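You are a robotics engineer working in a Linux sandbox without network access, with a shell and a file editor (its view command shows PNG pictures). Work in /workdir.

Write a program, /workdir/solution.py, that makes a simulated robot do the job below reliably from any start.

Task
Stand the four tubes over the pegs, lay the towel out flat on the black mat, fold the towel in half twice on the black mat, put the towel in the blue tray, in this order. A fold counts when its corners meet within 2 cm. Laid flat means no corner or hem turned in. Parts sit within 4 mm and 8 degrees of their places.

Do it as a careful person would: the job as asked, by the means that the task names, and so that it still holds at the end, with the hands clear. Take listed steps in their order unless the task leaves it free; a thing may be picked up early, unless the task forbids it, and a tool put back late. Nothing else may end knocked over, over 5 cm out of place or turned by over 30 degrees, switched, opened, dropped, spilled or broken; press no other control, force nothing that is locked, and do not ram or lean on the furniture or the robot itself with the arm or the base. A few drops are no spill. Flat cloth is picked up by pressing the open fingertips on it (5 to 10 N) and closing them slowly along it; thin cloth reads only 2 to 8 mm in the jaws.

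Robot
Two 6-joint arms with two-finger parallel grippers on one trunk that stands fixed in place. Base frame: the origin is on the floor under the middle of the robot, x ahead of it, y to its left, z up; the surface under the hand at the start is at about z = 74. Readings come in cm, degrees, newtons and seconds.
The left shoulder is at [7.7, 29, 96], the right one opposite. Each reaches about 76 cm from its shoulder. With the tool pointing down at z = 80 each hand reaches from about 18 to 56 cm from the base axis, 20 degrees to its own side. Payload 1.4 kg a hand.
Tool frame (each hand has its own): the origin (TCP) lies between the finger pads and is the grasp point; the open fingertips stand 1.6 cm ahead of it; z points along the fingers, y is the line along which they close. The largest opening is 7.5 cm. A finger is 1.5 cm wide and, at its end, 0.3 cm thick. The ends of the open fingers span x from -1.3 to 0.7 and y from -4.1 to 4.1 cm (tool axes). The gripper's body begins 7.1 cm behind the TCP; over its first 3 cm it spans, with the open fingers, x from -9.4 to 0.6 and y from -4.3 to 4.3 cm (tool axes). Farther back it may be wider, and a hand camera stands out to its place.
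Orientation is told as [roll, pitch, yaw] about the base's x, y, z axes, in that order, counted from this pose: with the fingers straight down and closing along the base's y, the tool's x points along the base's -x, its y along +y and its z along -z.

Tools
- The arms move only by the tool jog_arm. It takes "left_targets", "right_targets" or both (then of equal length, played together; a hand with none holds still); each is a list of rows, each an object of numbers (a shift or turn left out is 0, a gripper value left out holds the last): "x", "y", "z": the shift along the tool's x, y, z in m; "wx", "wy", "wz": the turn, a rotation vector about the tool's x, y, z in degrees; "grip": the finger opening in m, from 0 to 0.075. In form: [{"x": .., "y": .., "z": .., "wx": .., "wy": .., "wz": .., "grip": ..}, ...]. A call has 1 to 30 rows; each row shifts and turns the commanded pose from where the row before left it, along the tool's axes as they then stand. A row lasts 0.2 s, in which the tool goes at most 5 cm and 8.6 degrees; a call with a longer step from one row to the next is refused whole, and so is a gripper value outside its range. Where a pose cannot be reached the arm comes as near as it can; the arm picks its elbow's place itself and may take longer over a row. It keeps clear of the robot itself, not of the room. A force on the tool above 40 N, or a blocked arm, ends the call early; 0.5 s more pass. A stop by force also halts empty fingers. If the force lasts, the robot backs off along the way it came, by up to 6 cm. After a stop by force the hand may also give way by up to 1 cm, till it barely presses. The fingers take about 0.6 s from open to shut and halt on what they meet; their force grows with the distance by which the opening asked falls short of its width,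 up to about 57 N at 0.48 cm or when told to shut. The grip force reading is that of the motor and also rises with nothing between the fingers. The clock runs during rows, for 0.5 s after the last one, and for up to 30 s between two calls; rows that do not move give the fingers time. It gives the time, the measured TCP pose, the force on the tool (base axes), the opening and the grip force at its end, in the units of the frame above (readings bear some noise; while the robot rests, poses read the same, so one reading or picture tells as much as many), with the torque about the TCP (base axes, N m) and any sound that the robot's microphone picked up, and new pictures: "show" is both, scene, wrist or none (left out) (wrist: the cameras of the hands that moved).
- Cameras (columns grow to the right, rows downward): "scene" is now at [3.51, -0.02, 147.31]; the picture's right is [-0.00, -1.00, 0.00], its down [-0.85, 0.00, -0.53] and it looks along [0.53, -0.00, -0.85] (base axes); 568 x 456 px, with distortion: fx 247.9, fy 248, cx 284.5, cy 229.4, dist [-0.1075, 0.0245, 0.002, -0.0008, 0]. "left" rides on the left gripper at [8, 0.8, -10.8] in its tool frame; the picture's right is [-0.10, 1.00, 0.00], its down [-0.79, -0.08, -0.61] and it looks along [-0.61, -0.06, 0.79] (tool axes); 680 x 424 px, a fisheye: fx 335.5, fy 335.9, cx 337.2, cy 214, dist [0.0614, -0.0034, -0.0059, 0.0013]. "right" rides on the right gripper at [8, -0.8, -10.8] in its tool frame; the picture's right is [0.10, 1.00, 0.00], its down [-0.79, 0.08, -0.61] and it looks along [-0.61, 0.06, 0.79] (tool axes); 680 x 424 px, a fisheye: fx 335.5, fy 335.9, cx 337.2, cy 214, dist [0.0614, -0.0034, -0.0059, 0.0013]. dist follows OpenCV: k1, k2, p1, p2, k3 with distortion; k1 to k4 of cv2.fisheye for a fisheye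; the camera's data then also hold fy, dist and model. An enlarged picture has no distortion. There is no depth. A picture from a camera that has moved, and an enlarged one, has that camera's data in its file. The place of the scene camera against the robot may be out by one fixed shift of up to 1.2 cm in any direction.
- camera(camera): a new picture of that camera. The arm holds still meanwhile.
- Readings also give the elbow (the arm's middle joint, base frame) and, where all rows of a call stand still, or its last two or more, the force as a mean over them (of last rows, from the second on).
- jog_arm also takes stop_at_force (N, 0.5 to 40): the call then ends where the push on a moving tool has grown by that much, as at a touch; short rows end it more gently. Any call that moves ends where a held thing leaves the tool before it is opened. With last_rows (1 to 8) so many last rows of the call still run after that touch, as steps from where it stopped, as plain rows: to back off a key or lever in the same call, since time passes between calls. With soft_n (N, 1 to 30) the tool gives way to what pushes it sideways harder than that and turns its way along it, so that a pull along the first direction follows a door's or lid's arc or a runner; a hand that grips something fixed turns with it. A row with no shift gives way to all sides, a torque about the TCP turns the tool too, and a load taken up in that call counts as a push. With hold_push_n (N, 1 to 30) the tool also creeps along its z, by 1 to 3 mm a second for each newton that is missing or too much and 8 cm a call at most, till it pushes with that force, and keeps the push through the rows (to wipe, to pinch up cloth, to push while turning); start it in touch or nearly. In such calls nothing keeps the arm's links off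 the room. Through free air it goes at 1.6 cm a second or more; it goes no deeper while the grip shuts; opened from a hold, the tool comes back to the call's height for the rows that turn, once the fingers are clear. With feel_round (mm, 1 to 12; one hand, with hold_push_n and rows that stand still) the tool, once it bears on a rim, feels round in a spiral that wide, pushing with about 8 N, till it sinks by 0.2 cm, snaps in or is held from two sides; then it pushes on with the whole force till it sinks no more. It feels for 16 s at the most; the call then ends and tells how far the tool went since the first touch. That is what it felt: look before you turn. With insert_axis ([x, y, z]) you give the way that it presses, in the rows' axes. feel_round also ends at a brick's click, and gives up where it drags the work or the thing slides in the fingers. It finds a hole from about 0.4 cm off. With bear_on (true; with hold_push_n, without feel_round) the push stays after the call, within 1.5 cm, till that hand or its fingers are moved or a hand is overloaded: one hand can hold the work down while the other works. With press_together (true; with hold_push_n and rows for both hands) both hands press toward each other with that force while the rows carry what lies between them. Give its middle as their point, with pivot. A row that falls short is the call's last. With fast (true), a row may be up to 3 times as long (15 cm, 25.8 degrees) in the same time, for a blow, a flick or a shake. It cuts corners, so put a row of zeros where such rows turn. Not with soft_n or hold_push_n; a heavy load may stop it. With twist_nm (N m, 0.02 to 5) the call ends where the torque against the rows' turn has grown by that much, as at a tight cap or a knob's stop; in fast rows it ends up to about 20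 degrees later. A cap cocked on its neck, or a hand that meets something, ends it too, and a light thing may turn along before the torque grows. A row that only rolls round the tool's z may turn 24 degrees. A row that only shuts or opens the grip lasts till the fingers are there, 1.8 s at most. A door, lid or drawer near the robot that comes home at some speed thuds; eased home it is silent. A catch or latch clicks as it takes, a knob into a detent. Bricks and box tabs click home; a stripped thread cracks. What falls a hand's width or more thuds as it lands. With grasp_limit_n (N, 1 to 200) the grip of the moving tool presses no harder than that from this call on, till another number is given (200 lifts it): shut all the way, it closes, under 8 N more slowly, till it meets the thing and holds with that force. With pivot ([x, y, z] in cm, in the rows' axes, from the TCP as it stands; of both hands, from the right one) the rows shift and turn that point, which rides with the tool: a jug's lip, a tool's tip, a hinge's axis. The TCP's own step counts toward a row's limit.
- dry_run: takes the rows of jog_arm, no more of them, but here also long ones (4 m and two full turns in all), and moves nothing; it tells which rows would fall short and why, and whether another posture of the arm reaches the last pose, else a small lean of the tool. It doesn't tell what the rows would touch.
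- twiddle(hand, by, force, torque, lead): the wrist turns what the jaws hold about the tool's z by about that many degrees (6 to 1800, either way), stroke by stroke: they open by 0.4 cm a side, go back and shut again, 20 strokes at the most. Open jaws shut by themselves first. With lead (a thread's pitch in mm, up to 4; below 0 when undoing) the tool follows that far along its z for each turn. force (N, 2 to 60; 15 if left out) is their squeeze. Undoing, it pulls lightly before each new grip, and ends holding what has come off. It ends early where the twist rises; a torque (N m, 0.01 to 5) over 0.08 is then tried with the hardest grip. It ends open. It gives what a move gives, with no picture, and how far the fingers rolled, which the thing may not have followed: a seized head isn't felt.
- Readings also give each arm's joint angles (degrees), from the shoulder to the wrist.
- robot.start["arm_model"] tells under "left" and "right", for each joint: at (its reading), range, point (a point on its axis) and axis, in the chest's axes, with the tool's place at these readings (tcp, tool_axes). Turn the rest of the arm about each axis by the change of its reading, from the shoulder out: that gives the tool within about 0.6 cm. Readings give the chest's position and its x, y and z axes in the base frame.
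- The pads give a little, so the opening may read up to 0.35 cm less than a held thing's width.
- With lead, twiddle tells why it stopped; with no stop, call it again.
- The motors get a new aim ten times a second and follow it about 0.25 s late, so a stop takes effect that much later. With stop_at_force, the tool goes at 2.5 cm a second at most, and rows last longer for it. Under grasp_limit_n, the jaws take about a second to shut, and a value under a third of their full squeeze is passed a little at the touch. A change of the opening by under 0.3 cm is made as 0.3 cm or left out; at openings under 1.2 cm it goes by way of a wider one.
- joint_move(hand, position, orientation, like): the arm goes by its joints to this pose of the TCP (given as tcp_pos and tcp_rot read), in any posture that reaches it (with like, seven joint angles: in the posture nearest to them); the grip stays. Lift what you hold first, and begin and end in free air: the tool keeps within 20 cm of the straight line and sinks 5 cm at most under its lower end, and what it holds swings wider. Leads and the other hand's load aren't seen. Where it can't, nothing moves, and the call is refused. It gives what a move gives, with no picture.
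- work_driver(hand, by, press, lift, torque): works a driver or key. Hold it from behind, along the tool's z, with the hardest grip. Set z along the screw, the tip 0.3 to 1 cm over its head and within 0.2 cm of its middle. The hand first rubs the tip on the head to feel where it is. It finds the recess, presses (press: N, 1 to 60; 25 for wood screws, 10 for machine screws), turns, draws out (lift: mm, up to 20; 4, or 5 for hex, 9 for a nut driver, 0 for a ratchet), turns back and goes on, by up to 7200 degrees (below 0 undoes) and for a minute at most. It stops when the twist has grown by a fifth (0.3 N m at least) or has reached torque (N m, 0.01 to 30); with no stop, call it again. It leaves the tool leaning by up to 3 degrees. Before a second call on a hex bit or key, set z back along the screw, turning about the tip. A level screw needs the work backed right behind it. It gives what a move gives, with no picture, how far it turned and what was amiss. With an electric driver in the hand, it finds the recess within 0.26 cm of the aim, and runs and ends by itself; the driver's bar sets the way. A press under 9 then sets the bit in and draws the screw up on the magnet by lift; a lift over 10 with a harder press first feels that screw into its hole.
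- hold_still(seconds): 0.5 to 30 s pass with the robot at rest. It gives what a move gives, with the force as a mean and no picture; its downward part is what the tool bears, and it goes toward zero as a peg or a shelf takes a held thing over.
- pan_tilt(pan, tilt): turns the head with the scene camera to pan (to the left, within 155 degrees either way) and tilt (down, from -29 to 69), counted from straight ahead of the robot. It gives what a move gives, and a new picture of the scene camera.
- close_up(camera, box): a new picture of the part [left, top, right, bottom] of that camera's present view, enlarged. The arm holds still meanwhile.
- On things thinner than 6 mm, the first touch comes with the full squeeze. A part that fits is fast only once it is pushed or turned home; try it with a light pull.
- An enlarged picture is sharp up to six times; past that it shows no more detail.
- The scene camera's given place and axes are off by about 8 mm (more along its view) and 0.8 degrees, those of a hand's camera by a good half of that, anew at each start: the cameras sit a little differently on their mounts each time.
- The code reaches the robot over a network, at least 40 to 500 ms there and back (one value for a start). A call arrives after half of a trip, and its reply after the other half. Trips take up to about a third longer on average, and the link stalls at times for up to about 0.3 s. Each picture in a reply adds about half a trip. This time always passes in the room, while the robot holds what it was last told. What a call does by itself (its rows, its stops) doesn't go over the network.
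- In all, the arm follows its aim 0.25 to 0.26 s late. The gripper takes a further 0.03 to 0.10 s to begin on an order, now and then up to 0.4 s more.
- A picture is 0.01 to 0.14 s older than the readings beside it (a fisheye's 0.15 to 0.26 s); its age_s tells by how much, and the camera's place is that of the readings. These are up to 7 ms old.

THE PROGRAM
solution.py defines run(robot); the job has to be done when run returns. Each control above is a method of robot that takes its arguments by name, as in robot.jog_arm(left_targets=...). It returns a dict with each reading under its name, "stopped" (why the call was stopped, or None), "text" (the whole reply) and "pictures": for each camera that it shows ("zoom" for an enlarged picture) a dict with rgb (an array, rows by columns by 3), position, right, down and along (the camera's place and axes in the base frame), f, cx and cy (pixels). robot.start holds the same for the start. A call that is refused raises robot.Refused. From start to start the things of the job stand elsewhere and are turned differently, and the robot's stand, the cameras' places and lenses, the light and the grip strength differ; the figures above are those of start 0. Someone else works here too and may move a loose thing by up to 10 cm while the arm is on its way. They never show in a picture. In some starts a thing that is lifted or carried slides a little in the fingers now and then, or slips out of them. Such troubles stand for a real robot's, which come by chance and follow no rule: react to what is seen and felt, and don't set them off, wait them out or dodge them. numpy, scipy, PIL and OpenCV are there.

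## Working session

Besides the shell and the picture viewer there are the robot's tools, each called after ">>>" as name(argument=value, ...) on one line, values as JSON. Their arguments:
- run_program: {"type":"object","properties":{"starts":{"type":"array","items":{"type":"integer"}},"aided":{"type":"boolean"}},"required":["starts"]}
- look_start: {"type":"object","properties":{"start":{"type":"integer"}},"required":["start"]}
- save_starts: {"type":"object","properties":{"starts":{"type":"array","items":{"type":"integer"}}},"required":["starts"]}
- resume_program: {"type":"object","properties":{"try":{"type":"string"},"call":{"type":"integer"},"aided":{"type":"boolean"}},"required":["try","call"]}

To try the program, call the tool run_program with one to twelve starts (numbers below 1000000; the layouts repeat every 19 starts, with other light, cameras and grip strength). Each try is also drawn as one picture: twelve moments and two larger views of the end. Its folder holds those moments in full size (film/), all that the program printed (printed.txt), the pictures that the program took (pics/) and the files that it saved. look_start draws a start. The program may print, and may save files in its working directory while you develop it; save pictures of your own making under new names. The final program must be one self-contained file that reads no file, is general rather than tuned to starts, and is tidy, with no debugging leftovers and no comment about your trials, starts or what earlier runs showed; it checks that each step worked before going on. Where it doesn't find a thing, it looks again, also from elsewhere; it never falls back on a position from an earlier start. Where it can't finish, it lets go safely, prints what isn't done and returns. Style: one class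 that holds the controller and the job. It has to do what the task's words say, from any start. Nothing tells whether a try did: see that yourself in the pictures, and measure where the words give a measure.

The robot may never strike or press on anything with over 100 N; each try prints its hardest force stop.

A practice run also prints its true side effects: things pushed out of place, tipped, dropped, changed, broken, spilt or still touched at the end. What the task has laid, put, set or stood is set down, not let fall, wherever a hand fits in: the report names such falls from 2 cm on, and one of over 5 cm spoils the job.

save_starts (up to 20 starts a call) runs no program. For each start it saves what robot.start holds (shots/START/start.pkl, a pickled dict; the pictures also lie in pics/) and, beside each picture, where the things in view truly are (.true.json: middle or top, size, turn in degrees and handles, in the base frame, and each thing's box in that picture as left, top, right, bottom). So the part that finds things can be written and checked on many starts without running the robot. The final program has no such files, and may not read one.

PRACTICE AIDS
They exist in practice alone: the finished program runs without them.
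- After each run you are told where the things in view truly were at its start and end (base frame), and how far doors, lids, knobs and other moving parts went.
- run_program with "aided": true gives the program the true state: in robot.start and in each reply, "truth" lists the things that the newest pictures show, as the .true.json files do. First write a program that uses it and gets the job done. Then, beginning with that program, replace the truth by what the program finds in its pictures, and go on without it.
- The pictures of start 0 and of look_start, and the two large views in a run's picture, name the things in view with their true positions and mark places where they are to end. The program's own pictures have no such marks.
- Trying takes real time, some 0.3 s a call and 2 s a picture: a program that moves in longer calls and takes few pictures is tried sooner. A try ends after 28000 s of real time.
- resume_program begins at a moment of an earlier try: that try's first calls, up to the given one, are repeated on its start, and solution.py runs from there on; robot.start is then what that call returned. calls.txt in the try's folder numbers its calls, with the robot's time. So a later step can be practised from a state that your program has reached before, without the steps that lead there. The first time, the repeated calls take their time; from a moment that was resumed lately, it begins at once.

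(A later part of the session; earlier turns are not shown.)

View /workdir/pics/m.png

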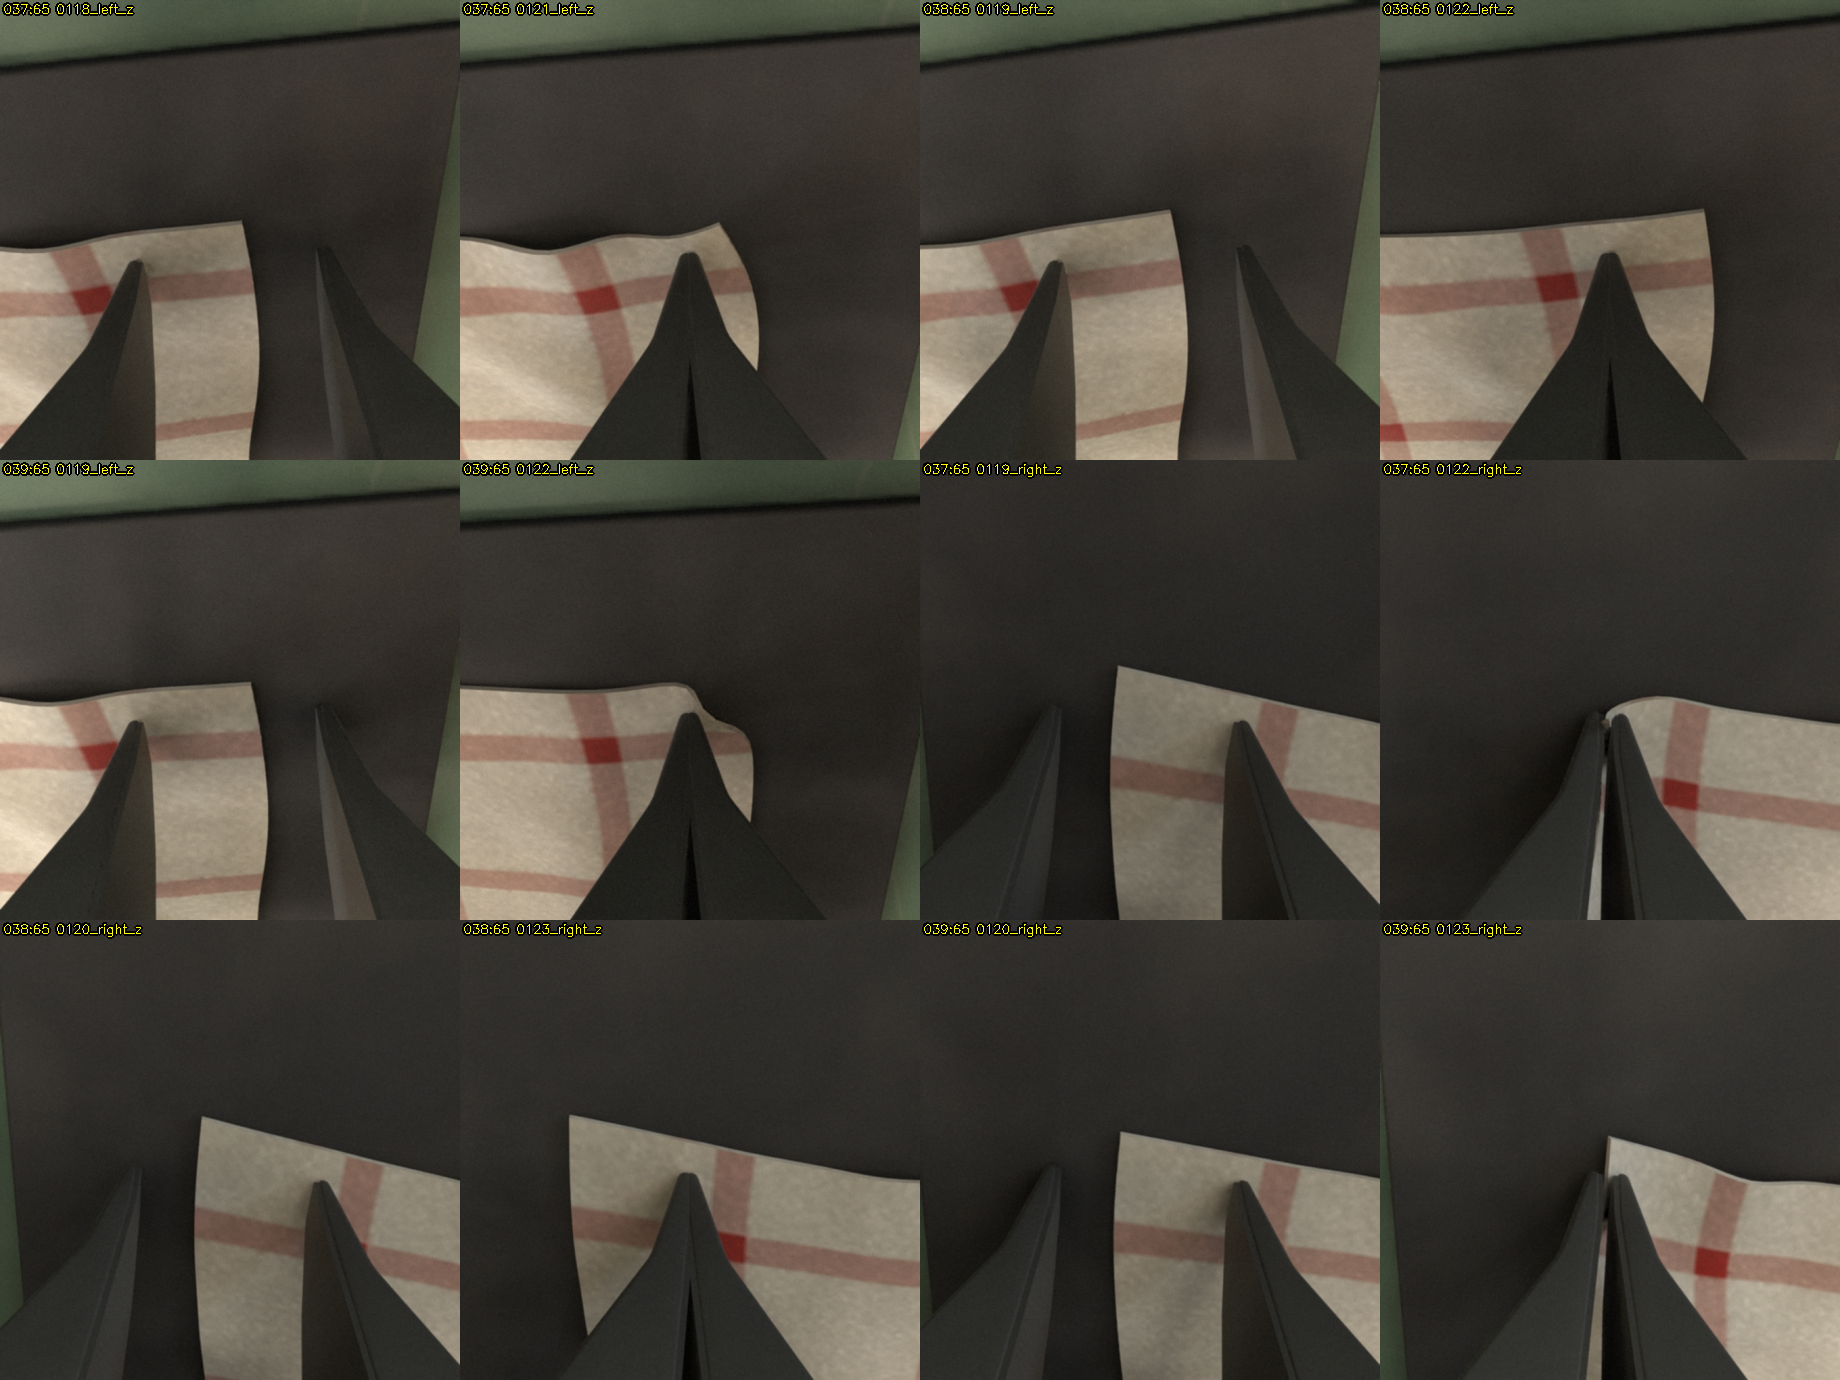

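```bash
cd /workdir; wc -l src/*.py dev/*.py; cat src/a_head.py src/b_geom.py
```

```text
    85 src/a_head.py
   173 src/b_geom.py
   133 src/c_motion.py
   206 src/d_cam.py
    81 src/e_cloth_see.py
   149 src/f_cloth.py
   142 dev/base.py
    18 dev/e1.py
    26 dev/e10.py
    18 dev/e11.py
     8 dev/e12.py
    23 dev/e13.py
    11 dev/e14.py
    17 dev/e15.py
    46 dev/e16.py
    24 dev/e17.py
    24 dev/e18.py
    43 dev/e19.py
    19 dev/e2.py
    11 dev/e20.py
    36 dev/e21.py
    22 dev/e22.py
    14 dev/e3.py
    22 dev/e4.py
    22 dev/e5.py
    14 dev/e6.py
    15 dev/e7.py
    26 dev/e8.py
    16 dev/e9.py
    18 dev/kin0.py
    71 dev/mixin.py
    20 dev/mont.py
    36 dev/off.py
    16 dev/plans.py
    12 dev/story.py
    20 dev/t1.py
    10 dev/t10.py
     7 dev/t11.py
    13 dev/t12.py
    13 dev/t13.py
     7 dev/t2.py
    25 dev/t3.py
    16 dev/t4.py
    14 dev/t5.py
    10 dev/t6.py
    19 dev/t7.py
    10 dev/t8.py
    10 dev/t9.py
    47 dev/t_cal.py
    18 dev/t_ik.py
    16 dev/t_k.py
    56 dev/t_loc.py
    12 dev/t_ov.py
    59 dev/t_pick_cal.py
    19 dev/util.py
  2018 total
"""Stand four tubes over the pegs, spread the towel, fold it twice and put it in the tray.

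Lengths are in cm and angles in degrees.  A pose is (position, 3 x 3 axes) of a hand's TCP.
"""
import itertools

import cv2
import numpy as np
from scipy import ndimage
from scipy.optimize import least_squares
from scipy.spatial.transform import Rotation

HANDS = ("left", "right")
OTHER = {"left": "right", "right": "left"}
SIDE = {"left": 1, "right": -1}
AHEAD, LEFT, UP = np.eye(3)
FINGERS_DOWN = np.diag([-1.0, 1.0, -1.0])

# The arm, with the joints in the order: yaw, shoulder, elbow, wrist pitch, wrist side, roll.
ARM_BASE = {"left": np.array([6.0, 30.0, 96.0]), "right": np.array([6.0, -30.0, 96.0])}
SHOULDER, UPPER_ARM, FOREARM, WRIST, HAND = 2.0, 26.4, (24.5, 6.0), 7.4, np.array([4.4, 0, 16.63])
LINKS = (([0, 0, 0], 2, 1, 0), ([SHOULDER, 0, 0], 1, 1, 0), ([0, 0, UPPER_ARM], 1, 1, 90),  # offset, axis, sign, zero
         ([FOREARM[0], 0, FOREARM[1]], 1, 1, 90), ([0, 0, -WRIST], 0, 1, 0), ([0, 0, 0], 2, -1, 0))
JOINT_LOW = np.array([-140.0, -75.0, 15.0, -88.0, -88.0, -118.0])
JOINT_HIGH = np.array([140.0, 118.0, 175.0, 88.0, 88.0, 118.0])
FRICTION = np.array([0.35, 1.3, 0.9, 0.75, 0.9, 0.8])  # how far a moving joint trails its aim
SAG = np.array([0.0, 0.2, 0.0, 0.1, 0.0, 0.0])
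LAG = np.array([0.0, 0.0, 0.0, 0.7, 0.5, 0.5])  # in rows: the wrist follows later than the arm
STIFFNESS = np.array([80.0, 80.0, 80.0, 10.0, 10.0, 10.0])  # N m / rad
ROW_NAMES, ROW_LIMITS = ("x", "y", "z", "wx", "wy", "wz"), np.array([0.0495, 8.5])
FINGERTIP = np.array([0.0, 0.0, 1.6])
# The robot's shape: balls that hold hand, forearm and upper arm, points on the hand's body and
# camera (both in the tool's axes), and the rounded front edge (x, z, radius) of its plate.
HAND_BALLS = np.array([[0, 0, 0], [-4.4, 0, -9], [8, 0, -10.8], [-4.4, 0, -17]])
BALL_SIZES = np.r_[3.5, 7.7, 3.5, 6.5, [6.0] * 3, 8.0, [3.0] * 7]
HAND_SKIN = np.array([*itertools.product((-9.4, -6, -2.7, 0.6), (-4.3, -1.4, 1.4, 4.3), (-7.1,)),
                      *itertools.product((-9.4, 0.6), (-4.3, -1.4, 1.4, 4.3), (-10, -13)),
                      *itertools.product((6, 10), (-2.5, 0, 2.5), (-12.6, -9))])
PLATE_EDGE = (14.1, 82.3, 3.5)
PLATE_TOP = np.array([[15, 15, 86], [15, -15, 86], [7, -15, 86], [7, 15, 86]])
ROOM = 2.0  # what is wanted round the arm
# What the hand hides of its own camera's picture, and how unsure the calibrated figures are.
OWN_HAND = np.array([[60, 424], [85, 310], [165, 200], [235, 148], [280, 148], [275, 315],
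                     [395, 315], [395, 148], [450, 148], [520, 200], [600, 310], [620, 424]])
ARM_DOUBT = np.r_[2, 2, 2, 3, 3, 3, 0.5, 0.5, 1.2, 1.2, 1.2, 0.3, 0.3, 0.3, 0.3, 0.3, 0.5, 0.4, 0.4, 0.4]
SCENE_DOUBT = np.r_[1.0, 1.0, 1.2, 0.8, 0.8, 0.8]
# Postures over the mat for calibrating: ahead, outward, height; heading inward, lean, tip inward.
CALIBRATION = ((-19, 18, 20, -20, 10, 30), (-7, 12, 11, -20, -30, 10), (-5, 1, 11, -30, -20, 10),
               (-8, 6, 11, -50, 20, 30), (6, 7, 11, 0, 20, 0), (-16, -2, 20, 30, 10, 0),
               (3, 17, 14, 110, 20, -10), (-17, 16, 14, 70, -20, -10))

TABLE_Z, MAT_Z = 74.0, 74.3
CELL = 0.1  # of plan views
GREY = 60.0  # pictures are balanced so that the robot's own dark grey has this value
TOWEL = (32.5, 24.5)  # length and width
HEM = (1.1, 3.6)  # how far the outermost red stripes may be from the towel's edges
FLING = 14.0  # cm a row: so fast that the cloth's free edge trails behind


class Unfinished(Exception):
    """A step could not be done."""


class Blocked(Unfinished):
    """A hand met something, or lost what it held."""


class Job:
    """The controller and the job."""

    def __init__(self, robot):
        self.robot = robot
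        self.now = dict(robot.start)
        self.arm_error = {hand: np.zeros(len(ARM_DOUBT)) for hand in HANDS}
        self.scene_error = np.zeros(6)
        self.gains = {}
        self.sightings = []
        self.mat = None  # x, y, yaw, half depth, half width
        self.wall = np.inf  # its y
        self.obstacles = {}  # upright cylinders: x, y, radius, top
        self.sent, self.goal, self.lead = {}, {}, {}
        self.tabs = {}  # how the cloth lies in each hand that holds it
        turns = np.stack(self.every(*[np.arange(-96, 97, 12)] * 3), -1)
        self.nudges = Rotation.from_rotvec(turns[self.length(turns) < 100], degrees=True).as_matrix()

    # ------------------------------------------------------------------ geometry

    @staticmethod
    def turn(vector):
        """Rotation matrix of a rotation vector."""
        return cv2.Rodrigues(np.radians(np.asarray(vector, float)))[0]

    @staticmethod
    def turn_between(a, b):
        """Rotation vector, in the axes a, that leads from the axes a to the axes b."""
        return Rotation.from_matrix(np.swapaxes(a, -1, -2) @ b).as_rotvec(degrees=True)

    @staticmethod
    def angle_between(a, b):
        return np.degrees(np.arccos(np.clip(((a * b).sum((-2, -1)) - 1) / 2, -1, 1)))

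    @staticmethod
    def about(axis, angle):
        """Rotation matrices for angles about the x, y or z axis (0, 1 or 2)."""
        c, s = np.cos(np.radians(angle)), np.sin(np.radians(angle))
        i, j = (axis + 1) % 3, (axis + 2) % 3
        m = np.zeros(np.shape(angle) + (3, 3))
        m[..., axis, axis], m[..., i, i], m[..., j, j], m[..., j, i], m[..., i, j] = 1, c, c, s, -s
        return m

    @staticmethod
    def length(v):
        return np.linalg.norm(v, axis=-1)

    def unit(self, v):
        return np.asarray(v, float) / (self.length(v)[..., None] + 1e-12)

    @staticmethod
    def heading(v):
        return np.degrees(np.arctan2(v[..., 1], v[..., 0]))

    def level(self, heading):
        """Level unit vector with this heading."""
        return self.about(2, heading)[..., 0]

    @staticmethod
    def every(*ranges):
        """All combinations of the values, as one flat array for each range."""
        return [values.ravel() for values in np.meshgrid(*ranges, indexing="ij")]

    def axes(self, heading=0.0, lean=0.0, side=0.0):
        """Tool axes: the fingers lean from straight down toward the heading, then to its left."""
        return self.about(2, heading) @ self.about(1, np.negative(lean)) @ self.about(0, side) @ FINGERS_DOWN

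    def chain(self, hand, q):
        """Nominal pose at the joint angles q, and each joint's point and axis."""
        p, frame, points, spins = ARM_BASE[hand] + 0 * q[..., :3], np.eye(3), [], []
        for joint, (offset, axis, sign, zero) in enumerate(LINKS):
            p = p + frame @ offset
            frame = frame @ self.about(axis, sign * (q[..., joint] - zero))
            points.append(p)
            spins.append(sign * frame[..., axis])
        frame = frame @ FINGERS_DOWN
        return (p + frame @ HAND, frame), np.stack(points, -2), np.stack(spins, -2)

    def solve(self, hand, pose):
        """Nominal joint angles for a pose; out of reach the elbow comes out under its limit."""
        p, frame = pose
        wrist = p - frame @ HAND - ARM_BASE[hand]
        yaw = self.heading(wrist)
        frame = self.about(2, -yaw) @ frame
        side, pitch = np.arcsin(np.clip(frame[..., 1, 2], -1, 1)), np.arctan2(frame[..., 0, 2], -frame[..., 2, 2])
        roll = np.arctan2(frame[..., 1, 0], frame[..., 1, 1])
        r = self.length(wrist[..., :2]) - SHOULDER - WRIST * np.sin(pitch)
        h = wrist[..., 2] + WRIST * np.cos(pitch)
        fore = np.hypot(*FOREARM)
        c = (r * r + h * h - UPPER_ARM ** 2 - fore ** 2) / (2 * UPPER_ARM * fore)
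        bend = np.arccos(np.clip(c, -1, 1))
        shoulder = np.arctan2(r, h) - np.arctan2(fore * np.sin(bend), UPPER_ARM + fore * np.cos(bend))
        elbow = bend + np.arctan2(FOREARM[1], FOREARM[0])
        shoulder, elbow, pitch, side, roll = np.degrees([shoulder, elbow, pitch, side, roll])
        beyond = 100 * np.maximum(c - 1, 0)
        return np.stack([yaw, shoulder, elbow - beyond, 180 - pitch - shoulder - elbow, side, roll], -1)

    @staticmethod
    def joint_errors(q, error):
        """True less read joint angles: fixed offsets, and the bending under the arm's weight."""
        upper, fore = np.sin(np.radians(q[..., 1:2])), np.sin(np.radians(q[..., 1:2] + q[..., 2:3] - 14))
        return error[:6] + error[6] * (upper + fore) * np.eye(6)[1] + error[7] * fore * np.eye(6)[2]

    def true_pose(self, hand, q, error=None):
        """Where the hand really is when its joints read q."""
        error = self.arm_error[hand] if error is None else error
        p, frame = self.chain(hand, q + self.joint_errors(q, error))[0]
        tilt = self.turn(error[11:14])
        return ARM_BASE[hand] + error[8:11] + (p - ARM_BASE[hand]) @ tilt.T, tilt @ frame

    def joints_for(self, hand, pose):
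        """The joint readings at which the hand really has this pose."""
        error = self.arm_error[hand]
        tilt = self.turn(error[11:14])
        q = self.solve(hand, (ARM_BASE[hand] + (pose[0] - ARM_BASE[hand] - error[8:11]) @ tilt, tilt.T @ pose[1]))
        return q - self.joint_errors(q, error)

    def joints(self, hand):
        q = np.delete(np.array(self.now[hand + "_joint angles"], float), 2) - [0, 0, 0, 0, 90, 0]
        return q * ([-1, 1, 1, 1, 1, -1] if hand == "left" else [1, 1, 1, 1, -1, 1])

    def pose(self, hand):
        return self.true_pose(hand, self.joints(hand))

    def aim(self, hand):
        """The pose that the hand was last sent to."""
        return self.true_pose(hand, self.goal[hand])

    @staticmethod
    def at_tip(tip, frame):
        """The pose that puts the fingertips at a point."""
        return np.asarray(tip, float) - frame @ FINGERTIP, frame

    def tip(self, hand):
        p, frame = self.pose(hand)
        return p + frame @ FINGERTIP

    def bearing(self, hand, point):
        return self.heading(point - ARM_BASE[hand])

    # ------------------------------------------------------------- room to move

    @staticmethod
    def carried(pose, points):
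        """Where points that are given in the tool's axes lie at a pose."""
        return pose[0][..., None, :] + points @ np.swapaxes(pose[1], -1, -2)

    def balls(self, hand, q):
        """The middles of the balls (BALL_SIZES) that hold the hand, the forearm and the upper arm."""
        pose, points, _ = self.chain(hand, q)
        shoulder, elbow, wrist = np.moveaxis(points[..., 1:4, :], -2, 0)
        return np.concatenate([self.carried(pose, HAND_BALLS), np.linspace(wrist, elbow, 4, axis=-2),
                               np.linspace(elbow, shoulder, 7, axis=-2)], -2)

    def gap(self, balls, others, sizes=BALL_SIZES, other_sizes=BALL_SIZES):
        between = self.length(balls[..., :, None, :] - others[..., None, :, :])
        return (between - sizes[:, None] - other_sizes).min((-2, -1))

    def room(self, hand, pose, other=None):
        """How far, in cm, the arm at poses stays from its limits, the robot, the wall and what is on the table.

        other is the pose of the other hand, where that one matters.
        """
        q = self.joints_for(hand, pose)
        balls, skin = self.balls(hand, q), self.carried(pose, HAND_SKIN)
        plate = np.hypot(np.maximum(balls[..., :4, 0] - PLATE_EDGE[0], 0), balls[..., :4, 2] - PLATE_EDGE[1])
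        rooms = [np.minimum(q - JOINT_LOW, JOINT_HIGH - q).min(-1) / 3,
                 (plate - PLATE_EDGE[2] - BALL_SIZES[:4]).min(-1),
                 self.gap(balls[..., :4, :], balls[..., 8:, :], BALL_SIZES[:4], BALL_SIZES[8:]),
                 (self.wall - balls[..., 1] - BALL_SIZES).min(-1),
                 skin[..., 2].min(-1) - TABLE_Z]
        for x, y, radius, top in self.obstacles.values():
            rooms.append(np.maximum(self.length(skin[..., :2] - [x, y]) - radius, skin[..., 2] - top).min(-1))
        if other is not None:
            rooms.append(self.gap(balls, self.balls(OTHER[hand], self.joints_for(OTHER[hand], other))))
        return np.min(rooms, axis=0)

    def best(self, hand, tips, frames, cost, other=None):
        """The number of the cheapest of the axes with room at all its fingertip points, and that room."""
        room = np.min([self.room(hand, self.at_tip(tip, frames), other) for tip in tips], axis=0)
        number = np.argmin(cost + 40 * np.maximum(ROOM - room, 0))
        return number, room[number]

    def easy(self, hand, tip, frame, before=None):
        """The fingertips at a point, with axes that have room and are near to the given ones."""
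        cost = self.angle_between(np.eye(3), self.nudges)
        frames = frame @ self.nudges
        if before is not None:
            cost = cost + 0.5 * self.angle_between(before, frames)
        return self.at_tip(tip, frames[self.best(hand, [tip], frames, cost)[0]])
```

```bash
cd /workdir; cat src/c_motion.py src/d_cam.py
```

```text
    # -------------------------------------------------------------------- motion

    def call(self, tool, **arguments):
        reply = getattr(self.robot, tool)(**arguments)
        self.now.update(reply)
        return reply

    def swing(self, hand, q):
        """Go to joint angles by the robot's own joint move, which also tells what it aims at; True if it got there."""
        p, frame = self.chain(hand, q)[0]
        angles = Rotation.from_matrix(frame @ FINGERS_DOWN).as_euler("xyz", degrees=True)
        try:
            there = not self.call("joint_move", hand=hand, position=p.tolist(), orientation=angles.tolist())["stopped"]
        except self.robot.Refused:
            there = False
        self.sent[hand] = q if there else self.joints(hand)
        return there

    def take_over(self, hand, q):
        """Start afresh from joint angles."""
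        self.swing(hand, q)
        self.goal[hand], self.lead[hand] = self.sent[hand], np.zeros(6)

    def send(self, aims, grips=None, fast=False):
        """Play joint aims (hand: list) and openings (hand: number)."""
        path = [dict(self.sent)]
        for aim in zip(*aims.values()):
            for parts in itertools.count(1):
                steps = {hand: np.linspace(path[-1][hand], q, parts + 1) for hand, q in zip(aims, aim)}
                if all(np.all(self.length(self.rows(hand, steps[hand]).reshape(-1, 2, 3)) < ROW_LIMITS * (3 if fast else 1))
                       for hand in aims):
                    break
            path += [{hand: steps[hand][i + 1] for hand in aims} for i in range(parts)]
        for first in range(0, len(path) - 1, 30):
            part, targets = path[first:first + 31], {}
            for hand in aims:
                rows = [dict(zip(ROW_NAMES, row)) for row in self.rows(hand, np.array([q[hand] for q in part])).tolist()]
                if grips and hand in grips:
                    rows[0]["grip"] = grips[hand] / 100
                targets[hand + "_targets"], self.sent[hand] = rows, part[-1][hand]
            reply = self.call("jog_arm", fast=fast, **targets)
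            short = [hand for hand in aims if hand + " hand out of reach" in reply["text"]]
            if reply["stopped"] or not all(self.swing(hand, self.sent[hand]) for hand in short):
                for hand in aims:
                    self.take_over(hand, self.joints(hand))
                raise Blocked(reply["stopped"] or "a pose was out of reach")

    def rows(self, hand, path):
        """The rows of jog_arm that lead along a path of joint angles."""
        p, frames = self.chain(hand, path)[0]
        shifts = np.einsum("nij,ni->nj", frames[:-1], np.diff(p, axis=0)) / 100
        return np.c_[shifts, self.turn_between(frames[:-1], frames[1:])]

    def follow(self, paths, grips=None, fast=False):
        """Follow paths of joint angles, each joint's aim leading it by its friction and its lag."""
        aims = {hand: [] for hand in paths}
        for hand, path in paths.items():
            for q in np.clip([*path, path[-1]], JOINT_LOW + 1, JOINT_HIGH - 1):
                change, self.goal[hand] = q - self.goal[hand], q
                self.lead[hand] = np.clip(self.lead[hand] + 6 * change, -FRICTION, FRICTION)
                ahead = np.clip(LAG * change, -6, 6)
                aims[hand].append(np.clip(q + self.lead[hand] + ahead - SAG, JOINT_LOW, JOINT_HIGH))
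        self.send(aims, grips, fast)

    def line(self, a, b, count):
        turn = self.turn_between(a[1], b[1])
        return [(a[0] + (b[0] - a[0]) * s, a[1] @ self.turn(turn * s))
                for s in np.arange(1, count + 1) / count]

    def glide(self, ways, step=3.5, grips=None):
        """Move hands together in straight lines through their lists of poses."""
        at = {hand: self.aim(hand) for hand in ways}
        paths = {hand: [] for hand in ways}
        for poses in zip(*ways.values()):
            to = dict(zip(ways, poses))
            count = 1 + int(max(max(self.length(to[hand][0] - at[hand][0]) / step,
                                    self.angle_between(at[hand][1], to[hand][1]) / max(7.5, 1.7 * step)) for hand in ways))
            for hand in ways:
                paths[hand] += [self.joints_for(hand, pose) for pose in self.line(at[hand], to[hand], count)]
            at = to
        self.follow(paths, grips, fast=step > 5)

    def move(self, hand, *poses, step=3.5, grip=None):
        self.glide({hand: poses}, step, None if grip is None else {hand: grip})

    def sweep(self, poses, grip=None):
        """Move hands (hand: pose) through free air, evenly in their joints, in an arch if need be."""
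        ends = {hand: np.array([self.goal[hand], self.joints_for(hand, pose)]) for hand, pose in poses.items()}
        count = max(int(np.ptp(ends[hand], axis=0).max() / 15) + 2 for hand in ends)
        arch = np.sin(np.linspace(0, np.pi, count + 1))[:, None] * UP
        paths = {}
        for hand in ends:
            p, frame = self.true_pose(hand, np.linspace(*ends[hand], count + 1))
            ways = (p + np.arange(0, 13, 3)[:, None, None] * arch, frame)
            room = np.minimum(self.room(hand, (ways[0], np.broadcast_to(frame, (5, *frame.shape)))), ROOM)
            paths[hand] = self.joints_for(hand, (ways[0][np.argmax(room.sum(1).round(1))], frame))[1:]
        self.follow(paths, None if grip is None else dict.fromkeys(paths, grip))

    def settle(self, *hands, within=0.2, tries=4):
        """Nudge the joints that friction has left short, till the hands are where they were sent."""
        for _ in range(tries):
            aims = {}
            for hand in hands:
                (p, frame), (goal, goal_frame) = self.pose(hand), self.aim(hand)
                if max(np.linalg.norm(p - goal), np.linalg.norm(self.turn_between(frame, goal_frame)) / 6) < within:
                    continue
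                short, lead = self.goal[hand] - self.joints(hand), self.lead[hand]
                pushing = short * lead > 0
                nudged = np.where(pushing, np.sign(short) * np.maximum(np.abs(lead + short), 0.8 * FRICTION),
                                  0.8 * FRICTION * np.sign(short))
                self.lead[hand] = np.clip(np.where(np.abs(short) > within / 2, nudged, lead),
                                          -2.5 * FRICTION, 2.5 * FRICTION)
                aims[hand] = [np.clip(self.goal[hand] + self.lead[hand] - SAG, JOINT_LOW, JOINT_HIGH)]
            if not aims:
                return
            self.send(aims)

    def pushing(self, hand, force):
        """The joint aim with which the hand, at its goal, pushes with a force (N) at the fingertips."""
        (p, frame), points, spins = self.chain(hand, self.goal[hand])
        torque = np.cross(spins, p + frame @ FINGERTIP - points) @ force / 100
        return self.goal[hand] + self.lead[hand] - SAG + np.degrees(torque / STIFFNESS)

    def grip(self, openings):
        """Open or shut fingers (hand: opening) while the hands stand."""
        self.send({hand: [self.sent[hand]] for hand in openings}, openings)

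    def parked(self, hand):
        return ARM_BASE[hand] + [13.5, -1 if hand == "left" else -5, 0], self.axes(-15 if hand == "left" else -5)

    def park(self, *hands):
        self.sweep({hand: self.parked(hand) for hand in hands})

    # ------------------------------------------------------------------- cameras

    def look(self, camera, box=None):
        """A new picture, whole or of a box, with the camera's calibrated place."""
        if box is None:
            picture = self.call("camera", camera=camera)["pictures"][camera]
        else:
            picture = self.call("close_up", camera=camera, box=[int(v) for v in box])["pictures"]["zoom"]
        told = (np.array(picture["position"]), np.column_stack([picture[k] for k in ("right", "down", "along")]))
        view = dict(picture, camera=camera, told=told, joints=None if camera == "scene" else self.joints(camera))
        view["place"] = self.camera_place(view, self.scene_error if camera == "scene" else self.arm_error[camera])
        if camera not in self.gains:
            self.gains[camera] = GREY / self.own_grey(view)
        view["rgb"] = (picture["rgb"] * self.gains[camera]).astype(np.float32)
        return view

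    def own_grey(self, view):
        """The colour that the robot's own dark grey, its plate or its fingers, has in a whole picture."""
        part = np.zeros(view["rgb"].shape[:2], np.uint8)
        cv2.fillPoly(part, [self.project(view, PLATE_TOP).astype(int) if view["camera"] == "scene" else OWN_HAND], 1)
        return np.median(view["rgb"][ndimage.binary_erosion(part, iterations=8)], axis=0)

    def camera_place(self, view, error):
        p, frame = view["told"]
        if view["camera"] != "scene":
            read, read_frame = self.chain(view["camera"], view["joints"])[0]
            true, true_frame = self.true_pose(view["camera"], view["joints"], error)
            shift = true_frame @ read_frame.T
            p, frame = true + shift @ (p - read), shift @ frame
        return p + frame @ error[-6:-3], frame @ self.turn(error[-3:])

    @staticmethod
    def project(view, points):
        """Pixels of points."""
        local = (np.asarray(points, float) - view["place"][0]) @ view["place"][1]
        x, y, z = np.moveaxis(local, -1, 0)
        k, model = view.get("dist"), view.get("model")
        if model == "fisheye":
            r = np.hypot(x, y) + 1e-9
            angle = np.arctan2(r, z)
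            scale = angle * np.polyval([*k[::-1], 1], angle ** 2) / r
            x, y = x * scale, y * scale
        else:
            x, y = x / np.maximum(z, 1e-3), y / np.maximum(z, 1e-3)
        if model == "radial":
            r2 = x * x + y * y
            scale = np.polyval([k[4], k[1], k[0], 1], r2)
            x, y = (x * scale + 2 * k[2] * x * y + k[3] * (r2 + 2 * x * x),
                    y * scale + k[2] * (r2 + 2 * y * y) + 2 * k[3] * x * y)
        return np.stack([view["cx"] + view["f"] * x, view["cy"] + view.get("fy", view["f"]) * y], -1)

    def rays(self, view, pixels):
        """Directions of pixels, in the camera's own axes."""
        flat = np.asarray(pixels, float).reshape(-1, 1, 2)
        matrix = np.array([[view["f"], 0, view["cx"]], [0, view.get("fy", view["f"]), view["cy"]], [0, 0, 1.0]])
        undo = cv2.fisheye.undistortPoints if view.get("model") == "fisheye" else cv2.undistortPoints
        xy = undo(flat, matrix, np.array(view.get("dist", np.zeros(5)), float)).reshape(np.shape(pixels))
        return self.unit(np.concatenate([xy, np.ones_like(xy[..., :1])], -1))

    def at_height(self, view, pixels, z):
        """The points at the height z that pixels show."""
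        p, frame = view["place"]
        d = self.rays(view, pixels) @ frame.T
        return p + d * ((z - p[2]) / np.minimum(d[..., 2], -1e-3))[..., None]

    def close_look(self, view, points):
        """An enlarged picture, from the camera of a whole view, that takes in the points."""
        height, width = view["rgb"].shape[:2]
        pixels = self.project(view, points)
        middle = (pixels.min(0) + pixels.max(0)) / 2
        half = np.maximum(np.ptp(pixels, axis=0) / 2, 30)
        low, high = np.maximum(middle - half, 0), np.minimum(middle + half, [width, height])
        return self.look(view["camera"], [*low, *high])

    @staticmethod
    def tints(rgb, blur=1.0):
        """Brightness, and the log ratios of green to red and of green to blue."""
        r, g, b = np.moveaxis(cv2.GaussianBlur(np.maximum(rgb, 0), (0, 0), blur) + 4, -1, 0)
        return g, np.log(g / r), np.log(g / b)

    def table_and_grey(self, rgb):
        light, over_red, over_blue = self.tints(rgb)
        green = over_red + over_blue
        table = (green > 0.24) & (over_red > 0.1) & (over_blue > 0.02)
        grey = (np.abs(green) < 0.16) & (np.abs(over_red - over_blue) < 0.3) & (light < 2.1 * GREY)
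        return ndimage.binary_opening(table), ndimage.binary_opening(grey)

    # --------------------------------------------------------------- calibration

    def mat_corners(self, mat=None, grow=0.0):
        x, y, yaw, depth, width = self.mat if mat is None else mat
        signs = np.array([[1, -1, 0], [1, 1, 0], [-1, 1, 0], [-1, -1, 0]])
        return [x, y, MAT_Z] + (signs * [depth + grow, width + grow, 0]) @ self.turn([0, 0, yaw]).T

    def find_mat(self, view):
        """The mat is the largest dark patch that the table's green surrounds."""
        table, grey = self.table_and_grey(view["rgb"])
        outline = np.zeros(table.shape, np.uint8)
        cv2.fillConvexPoly(outline, cv2.convexHull(np.argwhere(self.largest(table))[:, ::-1].copy()), 1)
        patch = self.largest(ndimage.binary_opening(grey & (outline > 0), iterations=4))
        if patch.sum() < 2000:
            return None
        points = self.at_height(view, np.argwhere(patch)[:, ::-1], MAT_Z)[:, :2].astype(np.float32)
        (x, y), size, yaw = cv2.minAreaRect(points)
        quarters = int(round(yaw / 90))
        return np.array([x, y, yaw - 90 * quarters, *np.roll(size, quarters) / 2])

    @staticmethod
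    def largest(mask):
        labels, count = ndimage.label(mask)
        return labels == 1 + np.argmax(np.bincount(labels.ravel())[1:]) if count else mask

    def mat_edges(self, view):
        """Rays to the mat's edges in a picture, as a list of (edge's number, rays)."""
        table, grey = self.table_and_grey(view["rgb"])
        green = self.tints(view["rgb"])[0]
        slope = np.stack([cv2.Sobel(green, cv2.CV_32F, 1, 0), cv2.Sobel(green, cv2.CV_32F, 0, 1)], -1) / 8
        steep = np.linalg.norm(slope, axis=-1)
        usable = np.pad(np.ones(np.subtract(steep.shape, 14), np.uint8), 7)
        if view.get("model") == "fisheye":
            cv2.fillPoly(usable, [OWN_HAND], 0)
        rows, columns = np.nonzero(usable & (steep > 2))
        across = np.round(5 * self.unit(slope[rows, columns])).astype(int)
        between = table[rows + across[:, 1], columns + across[:, 0]] & grey[rows - across[:, 1], columns - across[:, 0]]
        rows, columns = rows[between], columns[between]
        if len(rows) < 50:
            return []
        pixels, out, here = np.c_[columns, rows], self.unit(slope[rows, columns]), steep[rows, columns]
        before, after = (ndimage.map_coordinates(steep, (pixels + s * out).T[::-1], order=1) for s in (-1, 1))
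        crest = (here > before) & (here >= after)
        pixels = (pixels + out * (0.5 * (before - after) / (before - 2 * here + after - 1e-6))[:, None])[crest]
        rays, outer = self.rays(view, pixels), self.rays(view, pixels + out[crest])
        corners = (self.mat_corners() - view["place"][0]) @ view["place"][1]
        inward = self.unit(np.cross(np.roll(corners, -1, 0), corners))
        within = (rays @ inward.T > -0.17).all(1)
        found, dice = [], np.random.default_rng(0)
        for edge, normal in enumerate(inward):
            mine = rays[within & (np.abs(rays @ normal) < 0.17) & (self.unit(outer - rays) @ normal < -0.85)]
            if len(mine) < 40:
                continue
            planes = self.unit(np.cross(*mine[dice.integers(len(mine), size=(2, 150))]))
            hits = (np.abs(planes @ mine.T) * view["f"] < 0.7) & (np.abs(planes @ normal) > 0.98)[:, None]
            mine = mine[hits[hits.sum(1).argmax()]]
            if len(mine) >= 40:
                _, along, plane = np.linalg.svd(mine, full_matrices=False)[2]
                ends = mine[np.argsort(mine @ along)[[len(mine) // 8, -len(mine) // 8]]]
                found.append((edge, ends - np.outer(ends @ plane, plane)))
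        return found

    def sight_mat(self, view):
        edges = self.mat_edges(view)
        self.sightings.append(({k: view[k] for k in ("camera", "told", "joints")}, edges))
        return len(edges)

    def adjust(self):
        """Fit the mat and the errors of arms and cameras to all sightings of the mat's edges."""
        size = len(ARM_DOUBT)
        doubt = np.r_[ARM_DOUBT, ARM_DOUBT, SCENE_DOUBT]

        def split(x):
            return {"left": x[:size], "right": x[size:2 * size], "scene": x[2 * size:-5]}, x[-5:]

        def misses(x):
            errors, mat = split(x)
            corners, out = self.mat_corners(mat), []
            for view, edges in self.sightings:
                p, frame = self.camera_place(view, errors[view["camera"]])
                sides = np.roll(corners, -1, 0) - corners
                facing = np.cross(sides, p - corners)[:, 2:] < 0  # there the mat's foot is seen
                normals = self.unit(np.cross(corners - facing * UP * (MAT_Z - TABLE_Z) - p, sides)) @ frame
                noise = 0.0005 if view["camera"] == "scene" else 0.004
                out += [rays @ normals[edge] / noise for edge, rays in edges]
            out = np.concatenate(out)
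            return np.r_[out / (1 + (out / 3) ** 2) ** 0.25, x[:-5] / doubt, (mat - self.mat) / 5]

        start = np.r_[self.arm_error["left"], self.arm_error["right"], self.scene_error, self.mat]
        errors, self.mat = split(least_squares(misses, start, method="lm", ftol=1e-4).x)
        self.scene_error = errors.pop("scene")
        self.arm_error = errors

    def calibrate(self):
        """Show the mat to every camera from several postures and fit the robot's errors to it."""
        for hand in HANDS:
            self.take_over(hand, self.joints_for(hand, self.parked(hand)))
        for pan in (0, 10, -10):
            self.call("pan_tilt", pan=pan, tilt=58)
            self.call("hold_still", seconds=0.5)
            self.overview = self.look("scene")
            self.mat = self.find_mat(self.overview)
            if self.mat is not None:
                break
        else:
            raise Unfinished("the mat was not found")
        self.sight_mat(self.close_look(self.overview, self.mat_corners(grow=3)))
        for hand, side in zip(HANDS, (1, -1)):
            for dx, dy, z, heading, lean, tip in CALIBRATION:
                p = np.array([self.mat[0] + dx, self.mat[1] + side * dy, TABLE_Z + z])
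                pose = p, self.axes(-side * heading, lean, -side * tip)
                if self.room(hand, pose) > 0.7:
                    self.sweep({hand: pose}, grip=7.5)
                    self.call("hold_still", seconds=0.5)
                    self.sight_mat(self.look(hand))
            self.park(hand)
        self.adjust()
        self.overview["place"] = self.camera_place(self.overview, self.scene_error)
```

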